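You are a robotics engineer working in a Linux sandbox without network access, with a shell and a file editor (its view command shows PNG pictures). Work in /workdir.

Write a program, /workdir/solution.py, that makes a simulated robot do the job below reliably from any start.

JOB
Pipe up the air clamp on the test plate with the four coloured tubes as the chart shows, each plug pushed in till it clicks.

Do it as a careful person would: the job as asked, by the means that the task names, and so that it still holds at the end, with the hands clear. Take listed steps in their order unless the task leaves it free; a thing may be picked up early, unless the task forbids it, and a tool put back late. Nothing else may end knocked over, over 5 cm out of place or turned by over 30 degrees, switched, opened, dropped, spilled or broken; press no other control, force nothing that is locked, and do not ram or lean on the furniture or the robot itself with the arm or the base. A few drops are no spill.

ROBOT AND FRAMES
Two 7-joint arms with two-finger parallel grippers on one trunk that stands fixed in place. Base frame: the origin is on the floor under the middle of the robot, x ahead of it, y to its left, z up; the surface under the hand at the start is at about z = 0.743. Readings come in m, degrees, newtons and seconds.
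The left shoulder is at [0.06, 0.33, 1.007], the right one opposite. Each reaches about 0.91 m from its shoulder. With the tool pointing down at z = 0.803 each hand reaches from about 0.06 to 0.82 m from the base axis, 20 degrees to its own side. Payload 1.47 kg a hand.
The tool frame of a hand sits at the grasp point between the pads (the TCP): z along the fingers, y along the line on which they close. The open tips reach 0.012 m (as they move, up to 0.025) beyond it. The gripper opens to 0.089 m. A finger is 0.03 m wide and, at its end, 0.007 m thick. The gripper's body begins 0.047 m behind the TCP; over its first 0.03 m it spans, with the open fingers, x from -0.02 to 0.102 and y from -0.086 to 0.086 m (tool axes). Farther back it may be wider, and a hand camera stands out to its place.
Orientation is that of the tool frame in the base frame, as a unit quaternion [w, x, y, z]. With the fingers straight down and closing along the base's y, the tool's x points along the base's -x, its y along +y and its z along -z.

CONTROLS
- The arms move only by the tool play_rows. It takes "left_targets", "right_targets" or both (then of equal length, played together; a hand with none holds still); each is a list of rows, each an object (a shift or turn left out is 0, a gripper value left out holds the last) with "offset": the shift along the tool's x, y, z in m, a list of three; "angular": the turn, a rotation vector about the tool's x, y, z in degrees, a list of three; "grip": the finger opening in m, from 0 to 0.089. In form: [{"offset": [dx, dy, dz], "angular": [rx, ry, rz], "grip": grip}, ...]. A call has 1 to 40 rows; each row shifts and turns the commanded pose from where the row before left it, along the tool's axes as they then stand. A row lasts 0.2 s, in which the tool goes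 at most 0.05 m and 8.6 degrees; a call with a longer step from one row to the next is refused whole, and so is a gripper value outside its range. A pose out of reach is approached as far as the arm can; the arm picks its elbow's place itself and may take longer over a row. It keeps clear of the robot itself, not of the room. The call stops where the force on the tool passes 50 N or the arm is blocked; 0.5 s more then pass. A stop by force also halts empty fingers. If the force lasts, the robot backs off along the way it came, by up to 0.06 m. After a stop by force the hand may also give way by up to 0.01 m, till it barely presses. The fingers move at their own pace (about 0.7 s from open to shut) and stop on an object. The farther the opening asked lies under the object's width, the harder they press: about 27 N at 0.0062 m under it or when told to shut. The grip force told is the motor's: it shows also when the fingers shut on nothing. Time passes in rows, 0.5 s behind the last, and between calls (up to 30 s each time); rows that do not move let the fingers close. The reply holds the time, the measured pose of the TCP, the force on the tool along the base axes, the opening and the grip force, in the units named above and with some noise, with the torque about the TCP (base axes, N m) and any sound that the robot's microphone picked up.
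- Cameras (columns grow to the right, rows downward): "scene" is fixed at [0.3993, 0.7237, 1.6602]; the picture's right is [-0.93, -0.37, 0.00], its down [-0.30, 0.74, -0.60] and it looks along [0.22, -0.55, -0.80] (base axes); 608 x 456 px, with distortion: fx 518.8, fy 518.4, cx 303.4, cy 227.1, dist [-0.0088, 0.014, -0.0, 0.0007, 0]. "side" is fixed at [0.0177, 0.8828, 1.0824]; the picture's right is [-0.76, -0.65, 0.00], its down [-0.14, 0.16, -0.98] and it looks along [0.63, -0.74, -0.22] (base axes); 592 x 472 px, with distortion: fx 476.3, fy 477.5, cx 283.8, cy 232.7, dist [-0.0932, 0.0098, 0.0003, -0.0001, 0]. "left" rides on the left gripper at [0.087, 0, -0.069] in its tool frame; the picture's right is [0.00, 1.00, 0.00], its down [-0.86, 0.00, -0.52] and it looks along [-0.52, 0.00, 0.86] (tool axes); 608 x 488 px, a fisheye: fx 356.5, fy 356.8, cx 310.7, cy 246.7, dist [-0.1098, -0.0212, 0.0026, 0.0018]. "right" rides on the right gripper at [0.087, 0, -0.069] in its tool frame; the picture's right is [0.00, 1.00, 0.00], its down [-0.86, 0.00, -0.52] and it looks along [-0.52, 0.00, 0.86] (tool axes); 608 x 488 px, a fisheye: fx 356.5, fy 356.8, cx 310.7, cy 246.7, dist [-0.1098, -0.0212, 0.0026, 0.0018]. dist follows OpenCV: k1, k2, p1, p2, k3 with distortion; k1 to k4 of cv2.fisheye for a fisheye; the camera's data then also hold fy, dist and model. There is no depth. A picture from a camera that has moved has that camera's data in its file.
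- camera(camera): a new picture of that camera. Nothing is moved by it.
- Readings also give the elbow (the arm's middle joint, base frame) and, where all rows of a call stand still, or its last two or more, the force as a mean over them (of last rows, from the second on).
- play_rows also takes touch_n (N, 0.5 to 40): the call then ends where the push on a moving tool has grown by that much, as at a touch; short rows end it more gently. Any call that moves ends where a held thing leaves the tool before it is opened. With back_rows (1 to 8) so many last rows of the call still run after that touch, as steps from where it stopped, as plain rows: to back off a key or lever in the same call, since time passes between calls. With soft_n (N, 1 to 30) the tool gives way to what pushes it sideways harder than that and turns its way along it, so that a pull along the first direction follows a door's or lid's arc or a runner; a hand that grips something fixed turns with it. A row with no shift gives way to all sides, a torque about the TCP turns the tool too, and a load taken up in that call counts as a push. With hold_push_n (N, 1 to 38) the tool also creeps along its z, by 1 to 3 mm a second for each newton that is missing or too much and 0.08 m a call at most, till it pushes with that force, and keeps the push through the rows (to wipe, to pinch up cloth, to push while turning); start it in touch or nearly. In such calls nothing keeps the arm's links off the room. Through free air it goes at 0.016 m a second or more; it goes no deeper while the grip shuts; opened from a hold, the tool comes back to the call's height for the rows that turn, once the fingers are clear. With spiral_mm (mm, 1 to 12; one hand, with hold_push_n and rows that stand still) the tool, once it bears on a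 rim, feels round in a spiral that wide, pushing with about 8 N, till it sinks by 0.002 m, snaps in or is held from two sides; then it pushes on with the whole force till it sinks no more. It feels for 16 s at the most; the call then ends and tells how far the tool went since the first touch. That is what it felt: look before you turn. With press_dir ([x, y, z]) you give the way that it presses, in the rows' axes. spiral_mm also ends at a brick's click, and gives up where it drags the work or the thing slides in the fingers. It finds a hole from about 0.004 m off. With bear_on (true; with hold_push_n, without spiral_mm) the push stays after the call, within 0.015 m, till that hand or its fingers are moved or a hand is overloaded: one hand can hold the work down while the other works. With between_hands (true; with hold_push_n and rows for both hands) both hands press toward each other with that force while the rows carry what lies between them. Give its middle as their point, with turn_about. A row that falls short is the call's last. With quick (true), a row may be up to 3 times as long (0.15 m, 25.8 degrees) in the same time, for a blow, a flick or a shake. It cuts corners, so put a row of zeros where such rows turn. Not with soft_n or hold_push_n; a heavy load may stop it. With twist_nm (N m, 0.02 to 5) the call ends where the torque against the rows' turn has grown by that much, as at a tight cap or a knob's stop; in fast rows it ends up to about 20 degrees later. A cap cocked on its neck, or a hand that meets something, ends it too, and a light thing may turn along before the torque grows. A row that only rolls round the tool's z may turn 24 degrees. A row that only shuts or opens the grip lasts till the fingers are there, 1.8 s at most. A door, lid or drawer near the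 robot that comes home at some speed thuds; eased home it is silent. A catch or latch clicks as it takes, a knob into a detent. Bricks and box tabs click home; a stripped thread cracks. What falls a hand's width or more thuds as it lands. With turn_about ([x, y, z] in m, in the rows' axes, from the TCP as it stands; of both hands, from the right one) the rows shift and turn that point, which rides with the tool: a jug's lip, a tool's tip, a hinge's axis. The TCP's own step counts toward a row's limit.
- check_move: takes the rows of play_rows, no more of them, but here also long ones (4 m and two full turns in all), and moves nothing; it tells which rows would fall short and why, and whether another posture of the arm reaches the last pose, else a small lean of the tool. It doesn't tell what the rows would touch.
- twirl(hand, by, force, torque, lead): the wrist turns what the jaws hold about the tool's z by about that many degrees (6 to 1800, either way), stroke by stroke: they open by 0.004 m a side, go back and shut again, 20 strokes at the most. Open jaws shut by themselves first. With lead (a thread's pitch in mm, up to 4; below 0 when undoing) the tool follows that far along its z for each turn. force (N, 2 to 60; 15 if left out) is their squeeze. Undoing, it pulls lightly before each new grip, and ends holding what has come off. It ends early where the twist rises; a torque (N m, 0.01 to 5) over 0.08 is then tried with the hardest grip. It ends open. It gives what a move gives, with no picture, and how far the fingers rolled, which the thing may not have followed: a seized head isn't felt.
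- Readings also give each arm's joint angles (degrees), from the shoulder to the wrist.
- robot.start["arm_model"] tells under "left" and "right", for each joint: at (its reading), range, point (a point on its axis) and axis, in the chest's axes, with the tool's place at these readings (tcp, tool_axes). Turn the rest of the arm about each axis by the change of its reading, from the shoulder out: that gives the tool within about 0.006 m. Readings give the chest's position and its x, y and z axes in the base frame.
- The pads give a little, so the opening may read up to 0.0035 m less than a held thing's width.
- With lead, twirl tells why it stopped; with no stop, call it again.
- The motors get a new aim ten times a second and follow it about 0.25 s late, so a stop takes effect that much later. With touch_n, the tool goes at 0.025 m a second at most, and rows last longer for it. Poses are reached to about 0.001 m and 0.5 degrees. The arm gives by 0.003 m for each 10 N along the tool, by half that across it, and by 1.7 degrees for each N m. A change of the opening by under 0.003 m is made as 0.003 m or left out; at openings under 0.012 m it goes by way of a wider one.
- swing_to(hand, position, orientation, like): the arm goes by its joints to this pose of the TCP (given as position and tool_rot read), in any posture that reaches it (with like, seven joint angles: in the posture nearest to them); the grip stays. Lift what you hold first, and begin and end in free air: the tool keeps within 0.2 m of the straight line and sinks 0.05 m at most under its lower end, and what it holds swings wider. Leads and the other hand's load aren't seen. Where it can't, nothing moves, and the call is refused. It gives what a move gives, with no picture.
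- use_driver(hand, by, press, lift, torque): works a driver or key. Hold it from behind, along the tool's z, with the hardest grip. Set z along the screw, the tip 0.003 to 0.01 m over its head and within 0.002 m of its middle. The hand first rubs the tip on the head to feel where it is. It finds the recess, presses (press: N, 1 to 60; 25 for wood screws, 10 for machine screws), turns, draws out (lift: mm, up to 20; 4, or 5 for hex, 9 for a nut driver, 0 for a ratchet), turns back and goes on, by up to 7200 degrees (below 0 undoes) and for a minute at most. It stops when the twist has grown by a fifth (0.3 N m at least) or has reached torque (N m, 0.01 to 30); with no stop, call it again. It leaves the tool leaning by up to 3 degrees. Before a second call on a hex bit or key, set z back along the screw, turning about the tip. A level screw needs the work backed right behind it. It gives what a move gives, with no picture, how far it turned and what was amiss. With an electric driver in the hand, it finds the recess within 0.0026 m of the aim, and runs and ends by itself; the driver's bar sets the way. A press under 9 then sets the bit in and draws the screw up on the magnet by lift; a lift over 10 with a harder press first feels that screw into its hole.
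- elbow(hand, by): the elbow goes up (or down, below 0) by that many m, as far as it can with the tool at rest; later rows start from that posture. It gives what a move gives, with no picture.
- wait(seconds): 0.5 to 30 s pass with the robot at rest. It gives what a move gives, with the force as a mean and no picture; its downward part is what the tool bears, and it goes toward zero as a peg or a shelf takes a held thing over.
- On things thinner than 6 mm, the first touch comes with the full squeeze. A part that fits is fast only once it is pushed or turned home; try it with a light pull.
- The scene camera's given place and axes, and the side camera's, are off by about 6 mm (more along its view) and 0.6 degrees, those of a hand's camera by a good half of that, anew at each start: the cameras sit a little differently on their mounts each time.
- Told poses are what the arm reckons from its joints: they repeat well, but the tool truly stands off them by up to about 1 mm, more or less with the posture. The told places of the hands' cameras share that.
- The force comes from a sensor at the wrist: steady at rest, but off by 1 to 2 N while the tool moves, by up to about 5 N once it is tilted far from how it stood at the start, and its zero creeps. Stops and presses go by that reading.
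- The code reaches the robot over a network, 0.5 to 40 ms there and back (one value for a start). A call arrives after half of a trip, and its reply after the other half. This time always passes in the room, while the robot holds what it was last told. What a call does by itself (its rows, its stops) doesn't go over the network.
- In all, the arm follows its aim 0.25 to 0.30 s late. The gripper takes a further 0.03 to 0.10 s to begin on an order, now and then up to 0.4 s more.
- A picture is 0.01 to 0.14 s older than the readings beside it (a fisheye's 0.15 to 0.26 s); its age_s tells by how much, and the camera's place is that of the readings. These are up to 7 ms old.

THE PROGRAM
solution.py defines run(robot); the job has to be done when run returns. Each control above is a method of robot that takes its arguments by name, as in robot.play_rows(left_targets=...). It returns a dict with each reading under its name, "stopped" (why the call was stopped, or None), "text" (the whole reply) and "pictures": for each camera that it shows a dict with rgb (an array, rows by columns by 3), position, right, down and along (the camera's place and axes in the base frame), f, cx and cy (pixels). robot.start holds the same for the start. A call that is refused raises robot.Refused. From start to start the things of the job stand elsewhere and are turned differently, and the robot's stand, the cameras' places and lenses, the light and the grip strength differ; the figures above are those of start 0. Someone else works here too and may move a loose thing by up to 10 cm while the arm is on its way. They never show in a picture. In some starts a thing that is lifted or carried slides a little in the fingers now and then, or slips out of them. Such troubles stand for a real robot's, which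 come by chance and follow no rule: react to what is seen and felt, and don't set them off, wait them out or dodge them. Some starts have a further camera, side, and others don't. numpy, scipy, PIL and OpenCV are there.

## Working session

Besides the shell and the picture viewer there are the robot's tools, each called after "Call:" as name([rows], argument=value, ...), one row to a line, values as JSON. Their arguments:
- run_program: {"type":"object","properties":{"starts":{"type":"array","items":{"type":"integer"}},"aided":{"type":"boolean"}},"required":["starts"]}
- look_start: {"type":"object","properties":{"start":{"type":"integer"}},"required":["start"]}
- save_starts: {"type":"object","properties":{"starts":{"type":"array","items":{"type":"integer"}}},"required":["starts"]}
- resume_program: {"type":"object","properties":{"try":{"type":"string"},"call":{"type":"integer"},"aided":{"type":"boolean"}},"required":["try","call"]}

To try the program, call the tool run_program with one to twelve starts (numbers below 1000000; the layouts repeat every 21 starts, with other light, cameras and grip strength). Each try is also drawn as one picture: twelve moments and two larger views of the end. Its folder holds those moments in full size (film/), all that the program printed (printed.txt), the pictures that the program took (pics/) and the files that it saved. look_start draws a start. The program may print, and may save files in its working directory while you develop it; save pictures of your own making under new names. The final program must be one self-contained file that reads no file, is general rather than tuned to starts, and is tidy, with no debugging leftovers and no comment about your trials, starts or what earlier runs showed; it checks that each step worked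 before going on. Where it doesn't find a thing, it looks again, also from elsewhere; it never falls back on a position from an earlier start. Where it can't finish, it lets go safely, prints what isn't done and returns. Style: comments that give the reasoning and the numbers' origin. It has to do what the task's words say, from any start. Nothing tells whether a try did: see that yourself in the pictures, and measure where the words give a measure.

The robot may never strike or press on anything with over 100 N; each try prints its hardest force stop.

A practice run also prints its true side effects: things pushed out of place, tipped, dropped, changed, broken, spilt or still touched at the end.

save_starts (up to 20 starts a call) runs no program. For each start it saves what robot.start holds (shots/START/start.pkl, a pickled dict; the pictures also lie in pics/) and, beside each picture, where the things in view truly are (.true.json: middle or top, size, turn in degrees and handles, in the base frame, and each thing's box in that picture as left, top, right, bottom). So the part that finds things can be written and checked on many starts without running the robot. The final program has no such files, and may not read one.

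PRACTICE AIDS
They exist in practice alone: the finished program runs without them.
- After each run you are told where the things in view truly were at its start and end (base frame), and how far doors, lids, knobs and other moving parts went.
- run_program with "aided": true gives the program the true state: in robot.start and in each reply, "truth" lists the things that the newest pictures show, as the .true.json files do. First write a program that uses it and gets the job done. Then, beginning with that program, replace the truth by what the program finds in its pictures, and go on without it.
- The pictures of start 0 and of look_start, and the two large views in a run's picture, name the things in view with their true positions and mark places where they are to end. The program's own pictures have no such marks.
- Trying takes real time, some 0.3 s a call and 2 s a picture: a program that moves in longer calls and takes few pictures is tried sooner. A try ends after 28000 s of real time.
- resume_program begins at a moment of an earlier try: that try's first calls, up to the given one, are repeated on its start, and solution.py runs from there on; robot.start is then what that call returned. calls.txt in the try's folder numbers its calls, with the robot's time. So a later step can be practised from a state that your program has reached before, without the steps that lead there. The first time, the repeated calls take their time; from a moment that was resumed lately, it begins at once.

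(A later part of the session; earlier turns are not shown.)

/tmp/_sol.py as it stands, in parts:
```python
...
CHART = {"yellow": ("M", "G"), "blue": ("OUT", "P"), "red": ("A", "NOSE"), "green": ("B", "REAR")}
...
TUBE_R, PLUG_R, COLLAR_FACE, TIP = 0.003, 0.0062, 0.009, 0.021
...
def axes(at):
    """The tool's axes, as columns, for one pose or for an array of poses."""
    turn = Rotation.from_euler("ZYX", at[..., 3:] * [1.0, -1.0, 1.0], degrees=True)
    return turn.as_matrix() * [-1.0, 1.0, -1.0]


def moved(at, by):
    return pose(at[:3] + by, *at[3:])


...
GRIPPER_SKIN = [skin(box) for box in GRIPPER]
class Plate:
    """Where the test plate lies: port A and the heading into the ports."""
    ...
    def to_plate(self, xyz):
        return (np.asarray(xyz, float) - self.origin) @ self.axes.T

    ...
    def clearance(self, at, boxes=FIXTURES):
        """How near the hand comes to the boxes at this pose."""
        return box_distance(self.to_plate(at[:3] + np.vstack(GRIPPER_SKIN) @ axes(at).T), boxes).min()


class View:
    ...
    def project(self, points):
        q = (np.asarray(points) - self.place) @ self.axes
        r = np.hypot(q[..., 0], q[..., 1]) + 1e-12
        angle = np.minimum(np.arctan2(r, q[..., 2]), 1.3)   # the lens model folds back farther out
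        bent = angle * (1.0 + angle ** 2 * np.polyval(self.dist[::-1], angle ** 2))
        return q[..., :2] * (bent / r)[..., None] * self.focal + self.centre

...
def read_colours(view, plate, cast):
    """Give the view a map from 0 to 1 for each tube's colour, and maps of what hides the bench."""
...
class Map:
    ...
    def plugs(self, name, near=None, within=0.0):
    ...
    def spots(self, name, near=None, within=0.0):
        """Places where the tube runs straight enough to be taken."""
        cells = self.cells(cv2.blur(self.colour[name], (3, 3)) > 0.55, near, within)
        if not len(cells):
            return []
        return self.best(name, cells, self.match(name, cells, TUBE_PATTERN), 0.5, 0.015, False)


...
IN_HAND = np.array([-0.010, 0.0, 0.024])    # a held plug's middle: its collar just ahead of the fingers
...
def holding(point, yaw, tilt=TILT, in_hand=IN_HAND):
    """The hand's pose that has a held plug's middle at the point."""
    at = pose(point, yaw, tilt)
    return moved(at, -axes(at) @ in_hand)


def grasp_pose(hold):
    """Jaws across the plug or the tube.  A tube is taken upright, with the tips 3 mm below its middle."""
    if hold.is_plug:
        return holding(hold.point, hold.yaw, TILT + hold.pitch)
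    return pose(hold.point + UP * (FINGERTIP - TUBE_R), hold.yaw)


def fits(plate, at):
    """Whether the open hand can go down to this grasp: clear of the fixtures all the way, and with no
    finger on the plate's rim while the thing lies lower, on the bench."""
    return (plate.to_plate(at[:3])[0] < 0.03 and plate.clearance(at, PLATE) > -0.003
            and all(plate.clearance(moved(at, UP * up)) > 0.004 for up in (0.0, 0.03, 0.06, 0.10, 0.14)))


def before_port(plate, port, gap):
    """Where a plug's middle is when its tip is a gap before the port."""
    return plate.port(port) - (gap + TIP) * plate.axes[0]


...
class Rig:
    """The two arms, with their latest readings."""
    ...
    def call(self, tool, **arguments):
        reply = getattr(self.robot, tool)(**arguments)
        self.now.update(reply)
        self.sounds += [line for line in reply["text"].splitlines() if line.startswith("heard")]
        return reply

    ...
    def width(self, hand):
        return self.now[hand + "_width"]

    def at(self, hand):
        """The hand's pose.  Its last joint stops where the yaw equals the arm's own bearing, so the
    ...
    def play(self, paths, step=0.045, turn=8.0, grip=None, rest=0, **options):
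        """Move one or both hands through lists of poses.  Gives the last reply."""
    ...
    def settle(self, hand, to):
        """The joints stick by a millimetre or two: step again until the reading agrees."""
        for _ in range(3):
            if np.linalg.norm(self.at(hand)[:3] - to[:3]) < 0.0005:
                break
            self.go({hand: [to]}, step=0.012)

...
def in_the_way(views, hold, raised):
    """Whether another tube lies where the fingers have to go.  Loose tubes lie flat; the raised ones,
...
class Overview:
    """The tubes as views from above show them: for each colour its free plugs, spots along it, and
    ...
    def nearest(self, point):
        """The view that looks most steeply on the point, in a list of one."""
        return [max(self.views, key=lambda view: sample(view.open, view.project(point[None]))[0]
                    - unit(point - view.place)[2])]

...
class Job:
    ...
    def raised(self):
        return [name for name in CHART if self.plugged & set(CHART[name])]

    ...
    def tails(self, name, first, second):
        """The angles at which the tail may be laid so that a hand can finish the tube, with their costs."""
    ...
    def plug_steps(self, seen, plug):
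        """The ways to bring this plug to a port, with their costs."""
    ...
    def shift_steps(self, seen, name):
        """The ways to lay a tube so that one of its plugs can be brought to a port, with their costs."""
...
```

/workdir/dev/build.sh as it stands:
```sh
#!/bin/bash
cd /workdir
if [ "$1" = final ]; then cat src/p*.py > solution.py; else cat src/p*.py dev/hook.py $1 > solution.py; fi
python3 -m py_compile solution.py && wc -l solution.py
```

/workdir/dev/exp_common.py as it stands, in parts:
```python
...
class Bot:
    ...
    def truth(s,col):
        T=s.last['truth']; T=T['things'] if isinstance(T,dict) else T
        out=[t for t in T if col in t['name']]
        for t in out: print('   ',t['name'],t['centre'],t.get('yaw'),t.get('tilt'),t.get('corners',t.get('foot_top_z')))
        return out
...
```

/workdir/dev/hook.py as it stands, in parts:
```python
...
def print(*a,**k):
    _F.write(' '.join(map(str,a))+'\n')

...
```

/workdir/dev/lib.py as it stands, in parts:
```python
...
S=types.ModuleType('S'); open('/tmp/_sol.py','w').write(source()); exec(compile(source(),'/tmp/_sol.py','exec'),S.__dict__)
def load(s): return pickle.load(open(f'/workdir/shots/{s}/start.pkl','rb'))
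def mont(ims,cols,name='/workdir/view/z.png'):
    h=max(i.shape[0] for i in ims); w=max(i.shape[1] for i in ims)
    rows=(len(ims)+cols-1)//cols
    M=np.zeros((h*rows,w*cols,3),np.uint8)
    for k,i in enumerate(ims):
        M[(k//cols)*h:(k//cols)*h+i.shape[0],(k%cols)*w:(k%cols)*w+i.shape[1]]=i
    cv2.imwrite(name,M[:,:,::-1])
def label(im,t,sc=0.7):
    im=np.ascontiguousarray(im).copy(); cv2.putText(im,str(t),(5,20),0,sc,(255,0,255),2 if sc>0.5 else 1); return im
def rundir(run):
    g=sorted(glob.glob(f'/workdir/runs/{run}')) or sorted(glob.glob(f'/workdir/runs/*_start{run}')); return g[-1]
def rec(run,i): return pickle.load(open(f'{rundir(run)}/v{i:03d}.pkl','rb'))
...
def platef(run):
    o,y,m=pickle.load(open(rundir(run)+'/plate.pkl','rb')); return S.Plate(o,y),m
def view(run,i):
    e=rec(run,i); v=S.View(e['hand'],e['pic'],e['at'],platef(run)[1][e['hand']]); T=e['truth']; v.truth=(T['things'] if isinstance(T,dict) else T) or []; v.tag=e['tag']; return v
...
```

```bash
cd /workdir/dev; cat > w1.py <<'EOF'
from lib import *
class FakeRobot:
    def __init__(s): s.start={}
def mkjob(r,idx,plugged=()):
    pl,m=platef(r); job=S.Job(FakeRobot()); job.plate=pl; job.plugged=set(plugged); V=[view(r,i) for i in idx]
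    job.casts=pickle.load(open(rundir(r)+'/casts.pkl','rb'))
    for v in V: S.read_colours(v,pl,job.casts[v.hand])
    job.rig.at=lambda h:[v for v in V if v.hand==h][-1].at.copy()
    return job,V
def draw(V,seen,sc=1.0):
    ims=[]
    for v in V:
        im=cv2.resize(v.rgb,None,fx=sc,fy=sc,interpolation=cv2.INTER_CUBIC)
        for c in seen.plugs:
            for s in seen.spots[c]: cv2.circle(im,tuple((v.project(s.point)*sc).astype(int).tolist()),1,(255,255,255),-1)
            for p in seen.plugs[c]:
                a,b=(v.project(np.array([p.point,p.point+0.04*p.axis]))*sc).astype(int).tolist(); cv2.arrowedLine(im,a,b,(255,0,255),1)
        ims.append(im)
    return ims
if __name__=='__main__':
    r=sys.argv[1]; idx=eval(sys.argv[2]); plugged=sys.argv[3].split(',') if len(sys.argv)>3 else []
    job,V=mkjob(r,idx,plugged); seen=S.Overview(V,job.plate,job.plugged)
    for c in seen.plugs:
        print(c,len(seen.spots[c]),seen.covered[c])
        for p in seen.plugs[c]:
            print('  ',p,job.plate.to_plate(p.point),round(p.yaw),round(p.quality,2),'fits',S.fits(job.plate,S.grasp_pose(p)),'inway',S.in_the_way(seen.nearest(p.point),p,job.raised()),[(round(k,1),s.hand[0],s.port) for k,s in job.plug_steps(seen,p)])
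        print('  tails',[(a,b,job.tails(c,a,b)) for a,b in (S.CHART[c],S.CHART[c][::-1])])
        print('  shift',sorted([(round(k,1),s.hand[0]) for k,s in job.shift_steps(seen,c)])[:3])
    mont(draw(V,seen),2)
EOF
grep -n "pic " ../runs/012_start43/dbg.txt | tail -22 | head -8; python3 w1.py 012_start43 "[50,51]" OUT,P,B,REAR,M,G
```

```text
191:   [pic 48 left  t=292.3]
200:   [pic 49 left  t=308.8]
210:   [pic 50 left  t=322.4]
211:   [pic 51 right  t=322.4]
213:   [pic 52 left  t=325.8]
214:   [pic 53 right  t=325.8]
216:   [pic 54 left  t=328.3]
217:   [pic 55 right  t=328.3]
red 23 True
   red plug at [0.563 0.014 0.751] [-0.0958  0.0123 -0.0383] 100 0.85 fits True inway True []
   red plug at [ 0.642 -0.44   0.751] [-0.0166 -0.4419 -0.0383] 281 0.78 fits False inway False []
  tails [('A', 'NOSE', [(np.float64(-54.19778973522254), np.float64(0.1477539055996067))]), ('NOSE', 'A', [(np.float64(54.19778973522254), np.float64(0.0))])]
  shift []
```

View /workdir/view/z.png

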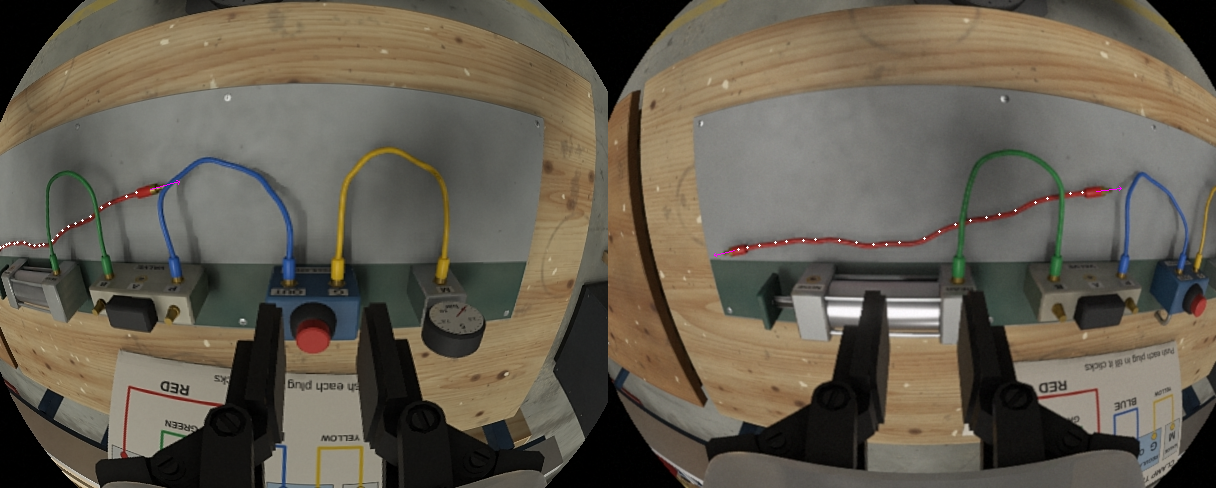

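```bash
cd /workdir/dev; cat > w2.py <<'EOF'
from lib import *
import re
def standoffs(r):
    L=open(rundir(r)+'/dbg.txt').read().split('\n'); out=[]
    for a,b in zip(L,L[1:]):
        if b.startswith('port ') and '[pic' in a: out.append((int(a.split()[1]),b.split()[1]))
    return out
def colour_of(port): return next(c for c in S.CHART if port in S.CHART[c])
def true_inhand(v,c):
    A=S.axes(v.at); ps=[t for t in v.truth if t['name']==c+' plug']
    if not ps: return None
    t=min(ps,key=lambda t:np.linalg.norm(np.array(t['middle'])-v.at[:3])); return (np.array(t['middle'])-v.at[:3])@A,t
if __name__=='__main__':
  ims=[]
  for r in sys.argv[1:]:
    for i,port in standoffs(r):
        v=view(r,i); c=colour_of(port); x=true_inhand(v,c)
        print(r,i,port,None if x is None else ((x[0]-S.IN_HAND)*1000).round(1), rec(r,i)['width'])
        ims.append(label(cv2.resize(v.rgb[340:488,250:375],None,fx=1.6,fy=1.6,interpolation=cv2.INTER_CUBIC),f'{r[-2:]} {port}'))
  mont(ims,7)
EOF
python3 -c "
from lib import *
print(view('012_start43',12).truth[:3])"; python3 w2.py 012_start43 012_start44 012_start50
```

```text
[{'name': 'yellow air tube', 'centre': [0.504, -0.222, 0.75], 'corners': [[0.498, -0.084, 0.752], [0.487, -0.36, 0.752], [0.487, -0.36, 0.752], [0.498, -0.084, 0.752]], 'top_z': 0.753}, {'name': 'yellow plug', 'centre': [0.499, -0.065, 0.752], 'size': [0.013, 0.013, 0.042], 'yaw': -1.0, 'tilt': 90, 'foot_top_z': [0.746, 0.759]}, {'name': 'yellow plug', 'centre': [0.487, -0.379, 0.752], 'size': [0.013, 0.013, 0.042], 'yaw': 177.0, 'tilt': 90, 'foot_top_z': [0.746, 0.759]}]Traceback (most recent call last):
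  File "/workdir/dev/w2.py", line 17, in <module>
    v=view(r,i); c=colour_of(port); x=true_inhand(v,c)
                                      ~~~~~~~~~~~^^^^^
  File "/workdir/dev/w2.py", line 12, in true_inhand
    t=min(ps,key=lambda t:np.linalg.norm(np.array(t['middle'])-v.at[:3])); return (np.array(t['middle'])-v.at[:3])@A,t
  File "/workdir/dev/w2.py", line 12, in <lambda>
    t=min(ps,key=lambda t:np.linalg.norm(np.array(t['middle'])-v.at[:3])); return (np.array(t['middle'])-v.at[:3])@A,t
                                                  ~^^^^^^^^^^
KeyError: 'middle'
```

View /workdir/view/z.png

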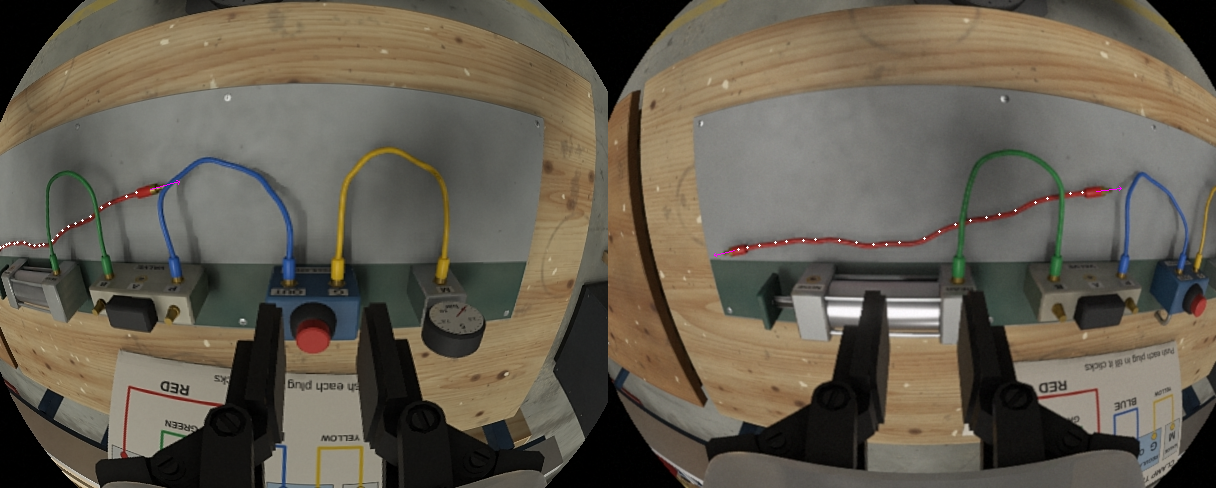

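```bash
cd /workdir/dev; sed -i "s/t\['middle'\]/t['centre']/g; s/rec(r,i)\['width'\])/x and (x[1]['yaw'],x[1]['tilt']),rec(r,i)['width'])/" w2.py; python3 w2.py 012_start43 012_start44 012_start50
```

```text
012_start43 12 OUT [ 0.5 -0.1 -0.7] (-87.0, 91) 0.0127
012_start43 17 P [ 0.9 -0.6  2.2] (-100.0, 91) 0.0127
012_start43 34 B [-0.9 -0.3 -0.6] (-91.0, 91) 0.0127
012_start43 39 REAR [ 0.2 -0.5 -2.4] (-88.0, 91) 0.0127
012_start43 44 G [-0.8 -0.2 -0.3] (-30.0, 91) 0.0127
012_start43 49 M [-1.4  0.1 -2. ] (9.0, 89) 0.0133
012_start44 12 OUT [-0.8  0.2 -1. ] (-68.0, 92) 0.0128
012_start44 21 P [ 0.1 -0.4  2. ] (-82.0, 88) 0.0128
012_start44 26 B [-1.1 -1.1 -0.2] (-140.0, 92) 0.0132
012_start44 31 REAR [-2.7 -1.  -4. ] (51.0, 93) 0.0132
012_start44 36 G [-0.5 -0.1 -0.2] (-76.0, 91) 0.0128
012_start44 41 M [ 0.9 -0.2 -1.8] (-2.0, 90) 0.0132
012_start50 12 P [-2.3  0.5 -2.3] (-36.0, 95) 0.0132
012_start50 17 OUT [-0.9  0.3  2.5] (102.0, 91) 0.0128
012_start50 22 B [ 0.4 -0.2  1.6] (106.0, 94) 0.0128
012_start50 27 REAR [-2.9 -0.1 -3.9] (77.0, 93) 0.0128
012_start50 32 A [0.  0.1 0.8] (88.0, 90) 0.0128
012_start50 37 NOSE [ 0.3 -0.4  1.8] (92.0, 89) 0.0128
012_start50 50 G [ 0.   0.1 -0.5] (97.0, 91) 0.0128
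012_start50 55 M [-1.7  0.4 -2.4] (96.0, 89) 0.0128
```

View /workdir/view/z.png

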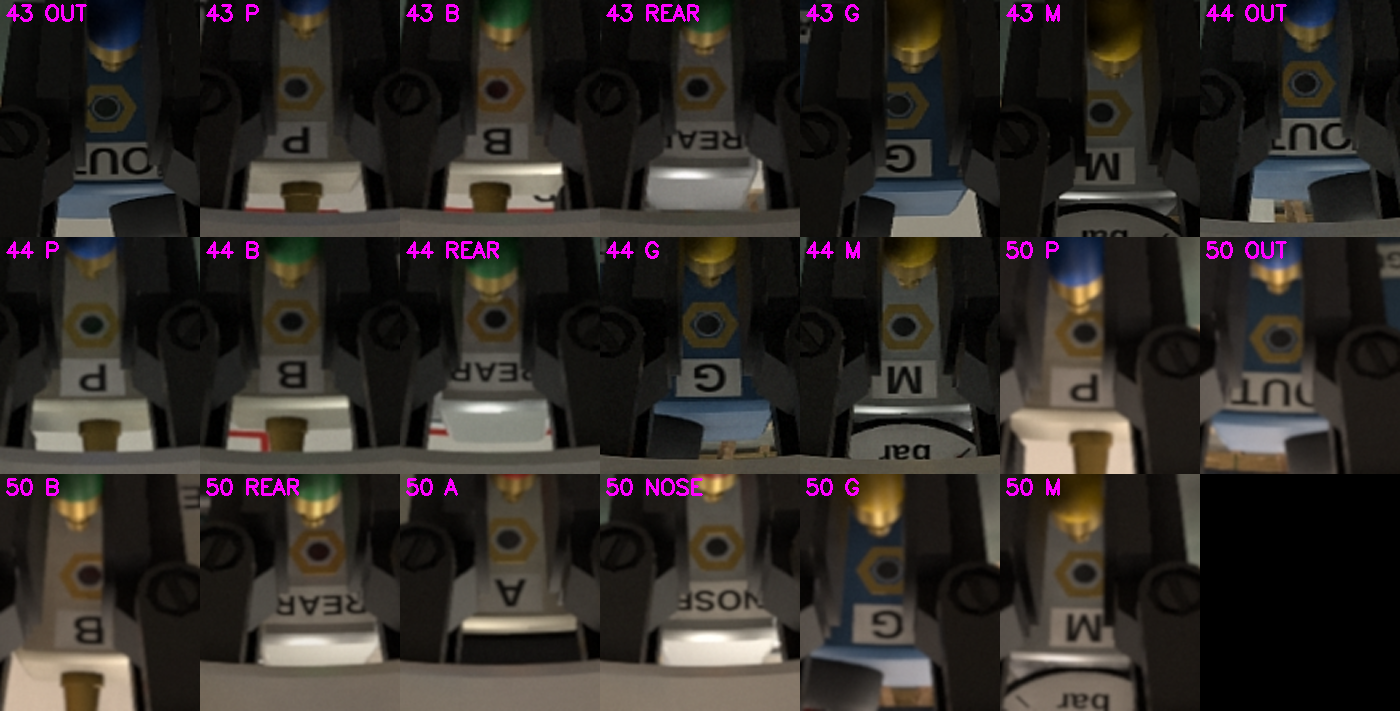

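```bash
cd /workdir/dev; cat > w3.py <<'EOF'
from w2 import *
for r in sys.argv[1:]:
    L=open(rundir(r)+'/dbg.txt').read().split('\n')
    for i,port in standoffs(r):
        v=view(r,i); c=colour_of(port); x=true_inhand(v,c)
        k=next(k for k,l in enumerate(L) if l.startswith(f'   [pic {i-1} ')); 
        for l in L[k+1:]:
            m=re.search(r'(\[[^]]*\]) w([0-9.]+)',l)
            if m and float(m[2])<0.02: break
            if m: before=np.array(eval(m[1])); stopped='stopped' in l or 'stopped' in L[L.index(l)-1]
        at=np.array(eval(m[1])); h=view(r,i-1); h.at=at; g=true_inhand(h,c)
        print(r[-2:],port,'hand',v.hand[0],'grasp',at.round(4),'dz close',round((at[2]-before[2])*1000,1),stopped,'plug',g[1]['centre'],g[1]['tilt'],'at grasp',((g[0]-S.IN_HAND)*1000).round(1),'at port',((x[0]-S.IN_HAND)*1000).round(1),x[1]['tilt'])
EOF
python3 w3.py 012_start43 012_start44 012_start50
```

```text
43 OUT hand l grasp [  0.5154   0.3659   0.7742 113.2      9.4     -0.    ] dz close 1.1 True plug [0.51, 0.378, 0.752] 90 at grasp [0.6 0.2 0.1] at port [ 0.5 -0.1 -0.7] 91
43 P hand r grasp [  0.3441   0.1192   0.7689 184.4     13.2     -0.    ] dz close 1.2 True plug [0.33, 0.119, 0.745] 95 at grasp [ 1.8 -0.9  2.5] at port [ 0.9 -0.6  2.2] 91
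43 B hand r grasp [  0.5102   0.0067   0.774  271.1      9.4      0.1   ] dz close 0.9 True plug [0.511, -0.008, 0.753] 90 at grasp [-1.1  0.5 -0.9] at port [-0.9 -0.3 -0.6] 91
43 REAR hand r grasp [  0.352   -0.0544   0.7662 180.3      2.6     -0.2   ] dz close -0.1 False plug [0.342, -0.054, 0.746] 84 at grasp [ 0.9 -0.4 -3.4] at port [ 0.2 -0.5 -2.4] 91
43 G hand l grasp [ 0.4973 -0.0799  0.7739 86.9     9.1    -0.4   ] dz close 0.8 True plug [0.499, -0.065, 0.752] 90 at grasp [-1.3 -0.7 -0. ] at port [-0.8 -0.2 -0.3] 91
43 M hand l grasp [  0.355    0.2241   0.7666 180.2      4.5      0.3   ] dz close -0.1 False plug [0.342, 0.223, 0.746] 83 at grasp [-1.3  0.9 -2.4] at port [-1.4  0.1 -2. ] 89
44 OUT hand l grasp [ 0.5447  0.1907  0.7738 88.4     8.8     0.    ] dz close 0.7 True plug [0.547, 0.204, 0.752] 90 at grasp [ 0.1 -1.9 -0.4] at port [-0.8  0.2 -1. ] 92
44 P hand r grasp [  0.396   -0.0332   0.7693 229.5     10.6     -0.1   ] dz close 1.2 True plug [0.385, -0.045, 0.747] 90 at grasp [-1.7 -0.7  0.9] at port [ 0.1 -0.4  2. ] 88
44 B hand r grasp [  0.5728  -0.0403   0.7748 274.9      7.9     -0.1   ] dz close 1.0 True plug [0.573, -0.056, 0.753] 90 at grasp [-2.5 -1.1 -0.3] at port [-1.1 -1.1 -0.2] 92
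44 REAR hand r grasp [  0.3548  -0.0854   0.7659 173.6      0.1      0.1   ] dz close -0.1 False plug [0.341, -0.084, 0.745] 83 at grasp [-3.8  0.1 -3.1] at port [-2.7 -1.  -4. ] 93
44 G hand l grasp [ 0.485  -0.0909  0.7743 88.9     9.2    -0.1   ] dz close -0.1 True plug [0.486, -0.077, 0.752] 90 at grasp [-0.2 -0.7  0.2] at port [-0.5 -0.1 -0.2] 91
44 M hand l grasp [  0.3544   0.1869   0.767  175.9      4.2      0.    ] dz close 0.2 False plug [0.343, 0.186, 0.746] 84 at grasp [ 0.3  1.7 -2.2] at port [ 0.9 -0.2 -1.8] 90
50 P hand l grasp [ 0.5163  0.443   0.7729 92.5     6.7    -0.1   ] dz close 0.0 True plug [0.515, 0.458, 0.752] 90 at grasp [-2.5  0.7 -1.5] at port [-2.3  0.5 -2.3] 95
50 OUT hand l grasp [  0.339    0.0811   0.7653 188.9     -1.2     -0.1   ] dz close 0.2 True plug [0.329, 0.081, 0.739] 79 at grasp [-0.4 -1.4  2.1] at port [-0.9  0.3  2.5] 91
50 B hand l grasp [  0.6123   0.1448   0.7742 268.3      9.8      0.1   ] dz close 0.7 True plug [0.612, 0.132, 0.752] 90 at grasp [1.2 0.  0.1] at port [ 0.4 -0.2  1.6] 94
50 REAR hand r grasp [  0.3575  -0.0133   0.7658 181.7      3.3      0.1   ] dz close 0.1 True plug [0.344, -0.015, 0.746] 86 at grasp [-2.4  1.3 -3.5] at port [-2.9 -0.1 -3.9] 93
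50 A hand r grasp [  0.5131  -0.3721   0.7743 264.4     10.6     -0.    ] dz close 0.9 True plug [0.511, -0.386, 0.753] 90 at grasp [ 0.1 -0.7 -0.5] at port [0.  0.1 0.8] 90
50 NOSE hand r grasp [  0.3696  -0.2168   0.7678 254.3     12.5      0.    ] dz close 0.1 True plug [0.365, -0.231, 0.747] 90 at grasp [-0.1 -0.6 -0.5] at port [ 0.3 -0.4  1.8] 89
50 G hand l grasp [ 0.4895  0.2461  0.7741 97.8     8.8    -0.1   ] dz close 0.9 True plug [0.487, 0.26, 0.753] 90 at grasp [-0.7  0.6 -1. ] at port [ 0.   0.1 -0.5] 91
50 M hand l grasp [  0.3546   0.2852   0.7664 175.2      4.       0.3   ] dz close 0.0 True plug [0.341, 0.288, 0.745] 83 at grasp [-2.3 -1.8 -1.7] at port [-1.7  0.4 -2.4] 89
```

```bash
cd /workdir/dev; python3 - <<'EOF'
from lib import *
pl=S.Plate([0.66,0,0.79],0)
for port in S.PORT_V:
    print(port,[ (t,round(pl.clearance(S.holding(S.before_port(pl,port,-0.012),0,t))*1000,1)) for t in (-10,-5,0,3,5,10,15,20,30)])
for t in (-10,0,10,20,30):
    at=S.holding(np.array([0.5,0,0.752]),0,t); P=at[:3]+np.vstack(S.GRIPPER_SKIN[:2])@S.axes(at).T; print(t,round((P[:,2].min()-0.7458)*1000,1), round(P[:,0].max()-0.5,4))
EOF
grep -n "swin" ../runs/012*/dbg.txt | cut -c1-250
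```

```text
M [(-10, np.float64(-14.4)), (-5, np.float64(-9.1)), (0, np.float64(-1.0)), (3, np.float64(1.7)), (5, np.float64(2.9)), (10, np.float64(2.9)), (15, np.float64(2.9)), (20, np.float64(3.0)), (30, np.float64(3.3))]
G [(-10, np.float64(-10.9)), (-5, np.float64(-5.0)), (0, np.float64(0.0)), (3, np.float64(1.7)), (5, np.float64(2.9)), (10, np.float64(2.9)), (15, np.float64(2.9)), (20, np.float64(3.0)), (30, np.float64(3.3))]
OUT [(-10, np.float64(-10.9)), (-5, np.float64(-5.0)), (0, np.float64(0.0)), (3, np.float64(1.7)), (5, np.float64(2.9)), (10, np.float64(2.9)), (15, np.float64(2.9)), (20, np.float64(3.0)), (30, np.float64(3.3))]
P [(-10, np.float64(-7.4)), (-5, np.float64(-2.8)), (0, np.float64(0.0)), (3, np.float64(1.7)), (5, np.float64(2.9)), (10, np.float64(2.9)), (15, np.float64(2.9)), (20, np.float64(3.0)), (30, np.float64(3.3))]
A [(-10, np.float64(-7.4)), (-5, np.float64(-2.8)), (0, np.float64(0.0)), (3, np.float64(1.7)), (5, np.float64(2.9)), (10, np.float64(2.9)), (15, np.float64(2.9)), (20, np.float64(3.0)), (30, np.float64(3.3))]
B [(-10, np.float64(-7.4)), (-5, np.float64(-2.8)), (0, np.float64(0.0)), (3, np.float64(1.7)), (5, np.float64(2.9)), (10, np.float64(2.9)), (15, np.float64(2.9)), (20, np.float64(3.0)), (30, np.float64(3.3))]
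REAR [(-10, np.float64(-5.4)), (-5, np.float64(-2.8)), (0, np.float64(0.0)), (3, np.float64(1.7)), (5, np.float64(2.8)), (10, np.float64(2.9)), (15, np.float64(2.9)), (20, np.float64(3.0)), (30, np.float64(3.3))]
NOSE [(-10, np.float64(-5.4)), (-5, np.float64(-2.9)), (0, np.float64(-2.0)), (3, np.float64(-0.3)), (5, np.float64(0.8)), (10, np.float64(0.9)), (15, np.float64(0.9)), (20, np.float64(1.0)), (30, np.float64(1.3))]
-10 4.2 0.008
0 5.2 0.006
10 0.7 0.0061
20 -3.6 0.006
30 -7.7 0.0057
../runs/012_start43/dbg.txt:18:   t15.0 swin l [0.5586, 0.201, 1.0393, 0.0, -7.9, 0.3] w0.0256 F[0.3, 0.5, -0.1] J[13, 14, 1, 86, 1, 88, -166]  
../runs/012_start50/dbg.txt:120:   t187.2 swin r [0.5609, -0.15, 1.0386, 359.6, -7.9, -0.4] w0.0260 F[-0.3, 0.1, -0.2] J[15, 18, 5, 81, 1, 89, -160]  
../runs/012_start50/dbg.txt:203:   t330.1 swin l [0.562, 0.2486, 1.0388, 338.6, -8.2, -0.3] w0.0256 F[0.4, -0.3, -0.3] J[21, 13, -13, 88, 1, 87, 167]  
```

```bash
cd /workdir; grep -n -i "spiral" runs/012_start44/calls.txt | cut -c1-200; sed -n 60,64p runs/012_start44/calls.txt | cut -c1-200; cat dev/e7.py | head -40; cat dev/exp_common.py | head -60
```

```text
60 81.7 s play_rows
61 81.8 s camera
62 83.1 s play_rows
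63 83.9 s play_rows
64 84.6 s play_rows
def run(robot):
    b=Bot(robot); h='left'
    R=tool_R(0,10)
    T=np.array([0.6750,0.2756,0.8092+0.003])
    b.go(h,b.pose(h)[0]*[0,1,1]+[T[0]-0.004,0,0],R)
    settle(b,h,T+[-0.003,0.002,-0.002],R)
    rep=b.call('play_rows',left_targets=[{}]*3,hold_push_n=22,spiral_mm=5,press_dir=(R.T@[1,0,0]).tolist()); print(rep['text'].split('chest')[0][-600:]); print({k:v for k,v in rep.items() if not k.startswith(('left_','right_','chest','text','truth','pict'))}); b.show(h,rep,T,R)
    b.show(h,b.call('wait',seconds=0.5),T,R)
    b.look('left','in'); b.truth('green')
    b.grip(h,0.026); b.cmd[h]=b.pose(h)
    b.go(h,T+[-0.02,0,0.06],R); b.look('left','off'); tr=b.truth('green')
    b.go(h,[0.45,0.27,0.9],tool_R(90,5)); b.go(h,[0.39,0.27,0.83],tool_R(180,0)); b.look('left','free'); tr=b.truth('green')
    P=np.array(min((t for t in tr if 'plug' in t['name']),key=lambda t:t['centre'][0])['centre'])
    E=np.array(min([t for t in tr if 'tube' in t['name']][0]['corners'],key=lambda c:c[0]))
    d=(P-E)/np.linalg.norm(P-E); yaw=np.degrees(np.arctan2(d[1],d[0]))%360; pitch=np.degrees(np.arcsin(d[2])); print(P,d,yaw,pitch)
    th=10; R=tool_R(yaw,th+pitch); n=np.cross(d,np.cross([0,0,1],d)); n/=np.linalg.norm(n)
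    F=P+(0.009-0.003)*d+n*(-0.0065+0.001+0.032*np.sin(np.radians(th)))
    G=F-R@[-0.016,0,0.025]
    b.go(h,G+[0,0,0.04],R); b.look('left','above')
    b.go(h,G+[0,0,0.004],R,step=0.01)
    b.go(h,G+[0,0,-0.001],R,step=0.001,touch_n=2)
    G=b.pose(h)[0]; tip=R.T@(P+0.021*d-G); tip[1]=0; print('tip in tool',tip)
    b.grip(h,0.0); b.look('left','shut'); b.truth('green')
    A=np.array([0.68,0.2755,0.79])
    for yw,x,y,z in [(170,0.42,0.29,0.80),(135,0.44,0.38,0.83),(90,0.50,0.44,0.83),(45,0.58,0.44,0.83),(0,0.63,0.3905,0.82)]:
        Rk=tool_R(yw,th); b.go(h,np.array([x,y,z])+[0,0,0.02],Rk,step=0.02,deg=6); b.look('scene','arc'); b.truth('green')
    R=tool_R(0,10); T=np.array([0.710,0.3906,0.790])-R@tip
    settle(b,h,T+[-0.035,0,0],R); b.look('left','front'); b.truth('green')
    settle(b,h,T+[-0.003,0,0],R); b.look('side','near'); b.truth('green')
    rep=b.call('play_rows',left_targets=[{}]*3,hold_push_n=22,spiral_mm=5,press_dir=(R.T@[1,0,0]).tolist()); b.show(h,rep,T,R)
    b.look('left','in'); b.look('side','in'); b.truth('green')
    b.grip(h,0.026); b.cmd[h]=b.pose(h)
    b.go(h,T+[-0.02,0,0.06],R); b.look('left','off');
    b.go(h,[0.5,0.3,0.98],R); b.look('left','off'); b.look('side','off'); b.truth('green')
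import time
class Bot:
    def __init__(s,robot):
        s.r=robot; s.last=dict(robot.start); s.log=[]; s.n=0; s.cmd={h:s.pose(h) for h in ('left','right')}
    def pose(s,h): return np.array(s.last[h+'_position']),quat_R(s.last[h+'_tool_rot'])
    def call(s,name,**kw):
        rep=getattr(s.r,name)(**kw); s.last.update({k:v for k,v in rep.items()}); return rep
    def rows(s,h,p,R,step=0.045,deg=8.0,grip=None,start=None):
        p0,R0=start or s.cmd[h]
        rv=Rot.from_matrix(R0.T@R).as_rotvec()
        n=int(max(1,np.ceil(np.linalg.norm(p-p0)/step),np.ceil(np.degrees(np.linalg.norm(rv))/deg)))
        out=[]; Rk=R0
        for k in range(n):
            row={'offset':(Rk.T@(p-p0)/n).tolist(),'angular':np.degrees(rv/n).tolist()}
            if grip is not None: row['grip']=grip
            out.append(row); Rk=Rk@Rot.from_rotvec(rv/n).as_matrix()
        return out
    def go(s,h,p,R=None,step=0.045,deg=8.0,grip=None,**kw):
        p=np.array(p,float)
        if R is None: R=s.cmd[h][1]
        rows=s.rows(h,p,R,step,deg,grip)
        for i in range(0,len(rows),40):
            rep=s.call('play_rows',**{h+'_targets':rows[i:i+40]},**kw)
            if rep['stopped']: break
        s.cmd[h]=s.pose(h) if (rep['stopped'] or 'out of reach' in rep['text']) else (p,R)
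        s.show(h,rep,p,R)
        return rep
    def show(s,h,rep,p=None,R=None):
        q,Q=s.pose(h)
        e='' if p is None else f"err {np.round((q-p)*1000,1)} {np.degrees(Rot.from_matrix(R.T@Q).magnitude()):.2f}deg"
        extra=[l for l in rep['text'].split('\n') if not l.startswith(('t:','left_','right_','chest','left joints allow','right joints allow','stops so far','stopped in'))]
        print(f"t{rep.get('t')} {h} {q} {e} F{s.last[h+'_wrist_force']} M{s.last[h+'_ft_torque']} w{s.last[h+'_width']} g{s.last[h+'_grasp_force']} J{s.last[h+'_joint angles']} {(rep['stopped'] or '')[:90]} {extra or ''}")
    def grip(s,h,w):
        rep=s.call('play_rows',**{h+'_targets':[{'grip':w}]}); s.show(h,rep); return rep
    def snap(s,c,tag=''):
        rep=s.call('camera',camera=c); pic=rep['pictures'][c]
        s.log.append(dict(tag=tag,cam=c,pic=pic,read={k:v for k,v in s.last.items() if k not in('pictures',)}))
        pickle.dump(s.log,open('log.pkl','wb'))
        return pic

    def look(s,c,tag=''):
        s.call('wait',seconds=0.5); return s.snap(c,tag)
    def truth(s,col):
        T=s.last['truth']; T=T['things'] if isinstance(T,dict) else T
        out=[t for t in T if col in t['name']]
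        for t in out: print('   ',t['name'],t['centre'],t.get('yaw'),t.get('tilt'),t.get('corners',t.get('foot_top_z')))
        return out
def heading(yaw,pitch=0):
    a,b=np.radians([yaw,pitch]); return np.array([np.cos(a)*np.cos(b),np.sin(a)*np.cos(b),np.sin(b)])
def settle(b,h,p,R,n=3,tol=0.0003):
    b.go(h,p,R,step=0.01)
    for _ in range(n):
        q,Q=b.pose(h); e=p-q
        if np.linalg.norm(e)<tol: break
        b.go(h,b.cmd[h][0]+e,b.cmd[h][1],step=0.01)
```

```bash
cd /workdir; sed -n 68,78p runs/012_start44/calls.txt; cat > dev/e9.py <<'EOF'
import builtins
def run(robot):
    rig=Rig(robot); h='right'; inward=np.array([1.0,0,0])
    def show(tag,r):
        T=rig.now['truth']; T=T['things'] if isinstance(T,dict) else T
        builtins.print(tag,rig.now['t'],rig.at(h).round(4),rig.now[h+'_wrist_force'],rig.now[h+'_ft_torque'],rig.width(h),rig.now[h+'_grasp_force'],(r['stopped'] or '')[:70],[l for l in r['text'].split('\n') if 'heard' in l or 'since' in l],[(t['centre'],t['tilt']) for t in T if t['name']=='blue plug' and t['centre'][1]<0.05])
    ready=rig.at(h)
    show('start',{'stopped':None,'text':''})
    # plain rows
    r=rig.play({h:[moved(ready,0.024*inward)]},step=0.0007,touch_n=24.0); show('plain',r)
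    r=rig.call('wait',seconds=0.5); show('wait',r)
    r=rig.play({h:[ready]},step=0.002); show('back',r)
    rig.settle(h,ready)
    A=axes(rig.at(h))
    r=rig.call('play_rows',right_targets=[{}]*3,hold_push_n=22.0,spiral_mm=5.0,press_dir=(inward@A).tolist(),turn_about=(IN_HAND+TIP*inward@A).tolist()); show('about',r)
    r=rig.play({h:[ready]},step=0.002); show('back',r)
    rig.settle(h,ready)
    A=axes(rig.at(h))
    r=rig.call('play_rows',right_targets=[{}]*3,hold_push_n=22.0,spiral_mm=5.0,press_dir=(inward@A).tolist()); show('spiral',r)
    r=rig.play({h:[moved(rig.at(h),0.010*inward)]},step=0.0005,touch_n=25.0); show('more',r)
    r=rig.call('wait',seconds=0.5); show('wait',r)
    r=rig.play({h:[moved(rig.at(h),-0.006*inward)]},step=0.0005,touch_n=30.0); show('ease',r)
EOF
dev/build.sh dev/e9.py
```

```text
68 89.7 s play_rows
69 92.2 s play_rows
70 97.1 s play_rows
71 97.2 s camera
72 99.1 s play_rows
73 99.9 s play_rows
74 100.6 s play_rows
75 103.9 s play_rows
76 104.8 s play_rows
77 106.9 s play_rows
78 110.3 s play_rows
1264 solution.py
```

Call:
resume_program(try="012_start44", call=74, aided=true)

```text
start 44: the program ran to its end; ended at 131 s after 14 calls; force stops 0; side effects: cp blue tube b is still touched; picture: runs/013_start44/film.png
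truly, at the start (base frame, m): yellow air tube middle [0.497, -0.234, 0.75]; yellow plug middle [0.486, -0.077, 0.752], turned 1.0 degrees; yellow plug middle [0.484, -0.391, 0.752], turned 179.0 degrees; blue air tube middle [0.555, 0.042, 0.75]; blue plug middle [0.547, 0.204, 0.752], turned 0.0 degrees; blue plug middle [0.542, -0.12, 0.752], turned 179.0 degrees; red air tube middle [0.627, -0.112, 0.75]; red plug middle [0.613, 0.12, 0.753], turned 7.0 degrees; red plug middle [0.618, -0.344, 0.753], turned 174.0 degrees; green air tube middle [0.58, 0.102, 0.75]; green plug middle [0.575, 0.26, 0.752], turned -3.0 degrees; green plug middle [0.573, -0.056, 0.752], turned -177.0 degrees
truly, at the end (base frame, m): yellow air tube middle [0.497, -0.234, 0.75]; yellow plug middle [0.486, -0.077, 0.752], turned 1.0 degrees; yellow plug middle [0.484, -0.391, 0.752], turned 179.0 degrees; blue air tube middle [0.567, 0.062, 0.783]; blue plug middle [0.651, 0.125, 0.79], turned -82.0 degrees; blue plug middle [0.652, 0.0, 0.79], turned -93.0 degrees; red air tube middle [0.627, -0.112, 0.75]; red plug middle [0.613, 0.12, 0.753], turned 7.0 degrees; red plug middle [0.618, -0.344, 0.753], turned 174.0 degrees; green air tube middle [0.58, 0.102, 0.75]; green plug middle [0.575, 0.259, 0.753], turned -2.0 degrees; green plug middle [0.573, -0.056, 0.753], turned -179.0 degrees; piping chart middle [0.879, -0.1, 0.873], turned -89.0 degrees
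start 100.6 [  0.6194   0.0008   0.8112 360.1354   9.6413  -0.2415] [0.3, -0.5, -0.1] [0.02, 0.05, 0.02] 0.0128 27.5  [] [([0.634, 0.0, 0.788], 88)]
plain 106.0 [  0.6266   0.0012   0.813  360.0367   9.0609  -0.4626] [-1.2, -0.7, 1.5] [-0.05, 0.02, -0.01] 0.0128 28.3 stopped in row 24 (right hand): the force on the tool changed by as mu [] [([0.641, 0.0, 0.79], 90)]
wait 107.1 [  0.6264   0.0011   0.8124 360.02     9.8699  -0.2318] [-0.7, -0.9, 2.0] [0.04, -0.02, 0.01] 0.0128 28.2  [] [([0.641, 0.0, 0.79], 91)]
back 108.4 [  0.6199   0.0003   0.8105 360.02     9.8699  -0.2318] [0.3, -0.4, -0.3] [0.02, 0.04, 0.02] 0.0128 28.2  [] [([0.634, -0.001, 0.788], 91)]
about 114.3 [  0.6385   0.0005   0.8133 360.4693   7.7952  -0.1468] [-0.9, -0.8, 0.8] [0.02, 0.02, 0.0] 0.0128 28.0 stopped in row 3 (right hand): it sank and bears again, or is held fro ['the right tool went since the first touch: [0.0099, -0.0001, 0.0012]', 'heard: snap'] [([0.652, 0.0, 0.79], 90)]
back 116.9 [  0.6195   0.0007   0.8101 360.2518   9.8694  -0.2518] [0.9, -0.5, -0.3] [0.03, 0.13, 0.02] 0.0128 27.7  ['heard: pop'] [([0.634, 0.0, 0.787], 92)]
spiral 122.2 [  0.6398   0.0014   0.8137 359.9513   5.5023  -1.3741] [-0.3, 0.1, -0.8] [0.04, 0.11, 0.02] 0.0128 27.3 stopped in row 3 (right hand): it sank and bears again, or is held fro ['the right tool went since the first touch: [0.011, 0.0004, 0.0016]', 'heard: snap'] [([0.652, 0.0, 0.79], 90)]
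more 126.9 [  0.6408   0.0017   0.8135 359.9532   4.2429  -1.8334] [-21.6, -6.6, 6.7] [-0.14, 0.33, -0.14] 0.0128 27.9  [] [([0.652, 0.0, 0.79], 90)]
wait 128.0 [  0.6408   0.0017   0.8135 359.9532   4.2429  -1.8334] [-21.4, -6.5, 6.6] [-0.14, 0.34, -0.14] 0.0128 28.1  [] [([0.652, 0.0, 0.79], 90)]
ease 131.1 [  0.6405   0.0015   0.8132 359.9494   4.93    -1.4889] [-7.3, -1.4, 1.7] [-0.02, 0.23, -0.01] 0.0128 28.2  [] [([0.652, 0.0, 0.79], 91)]
```

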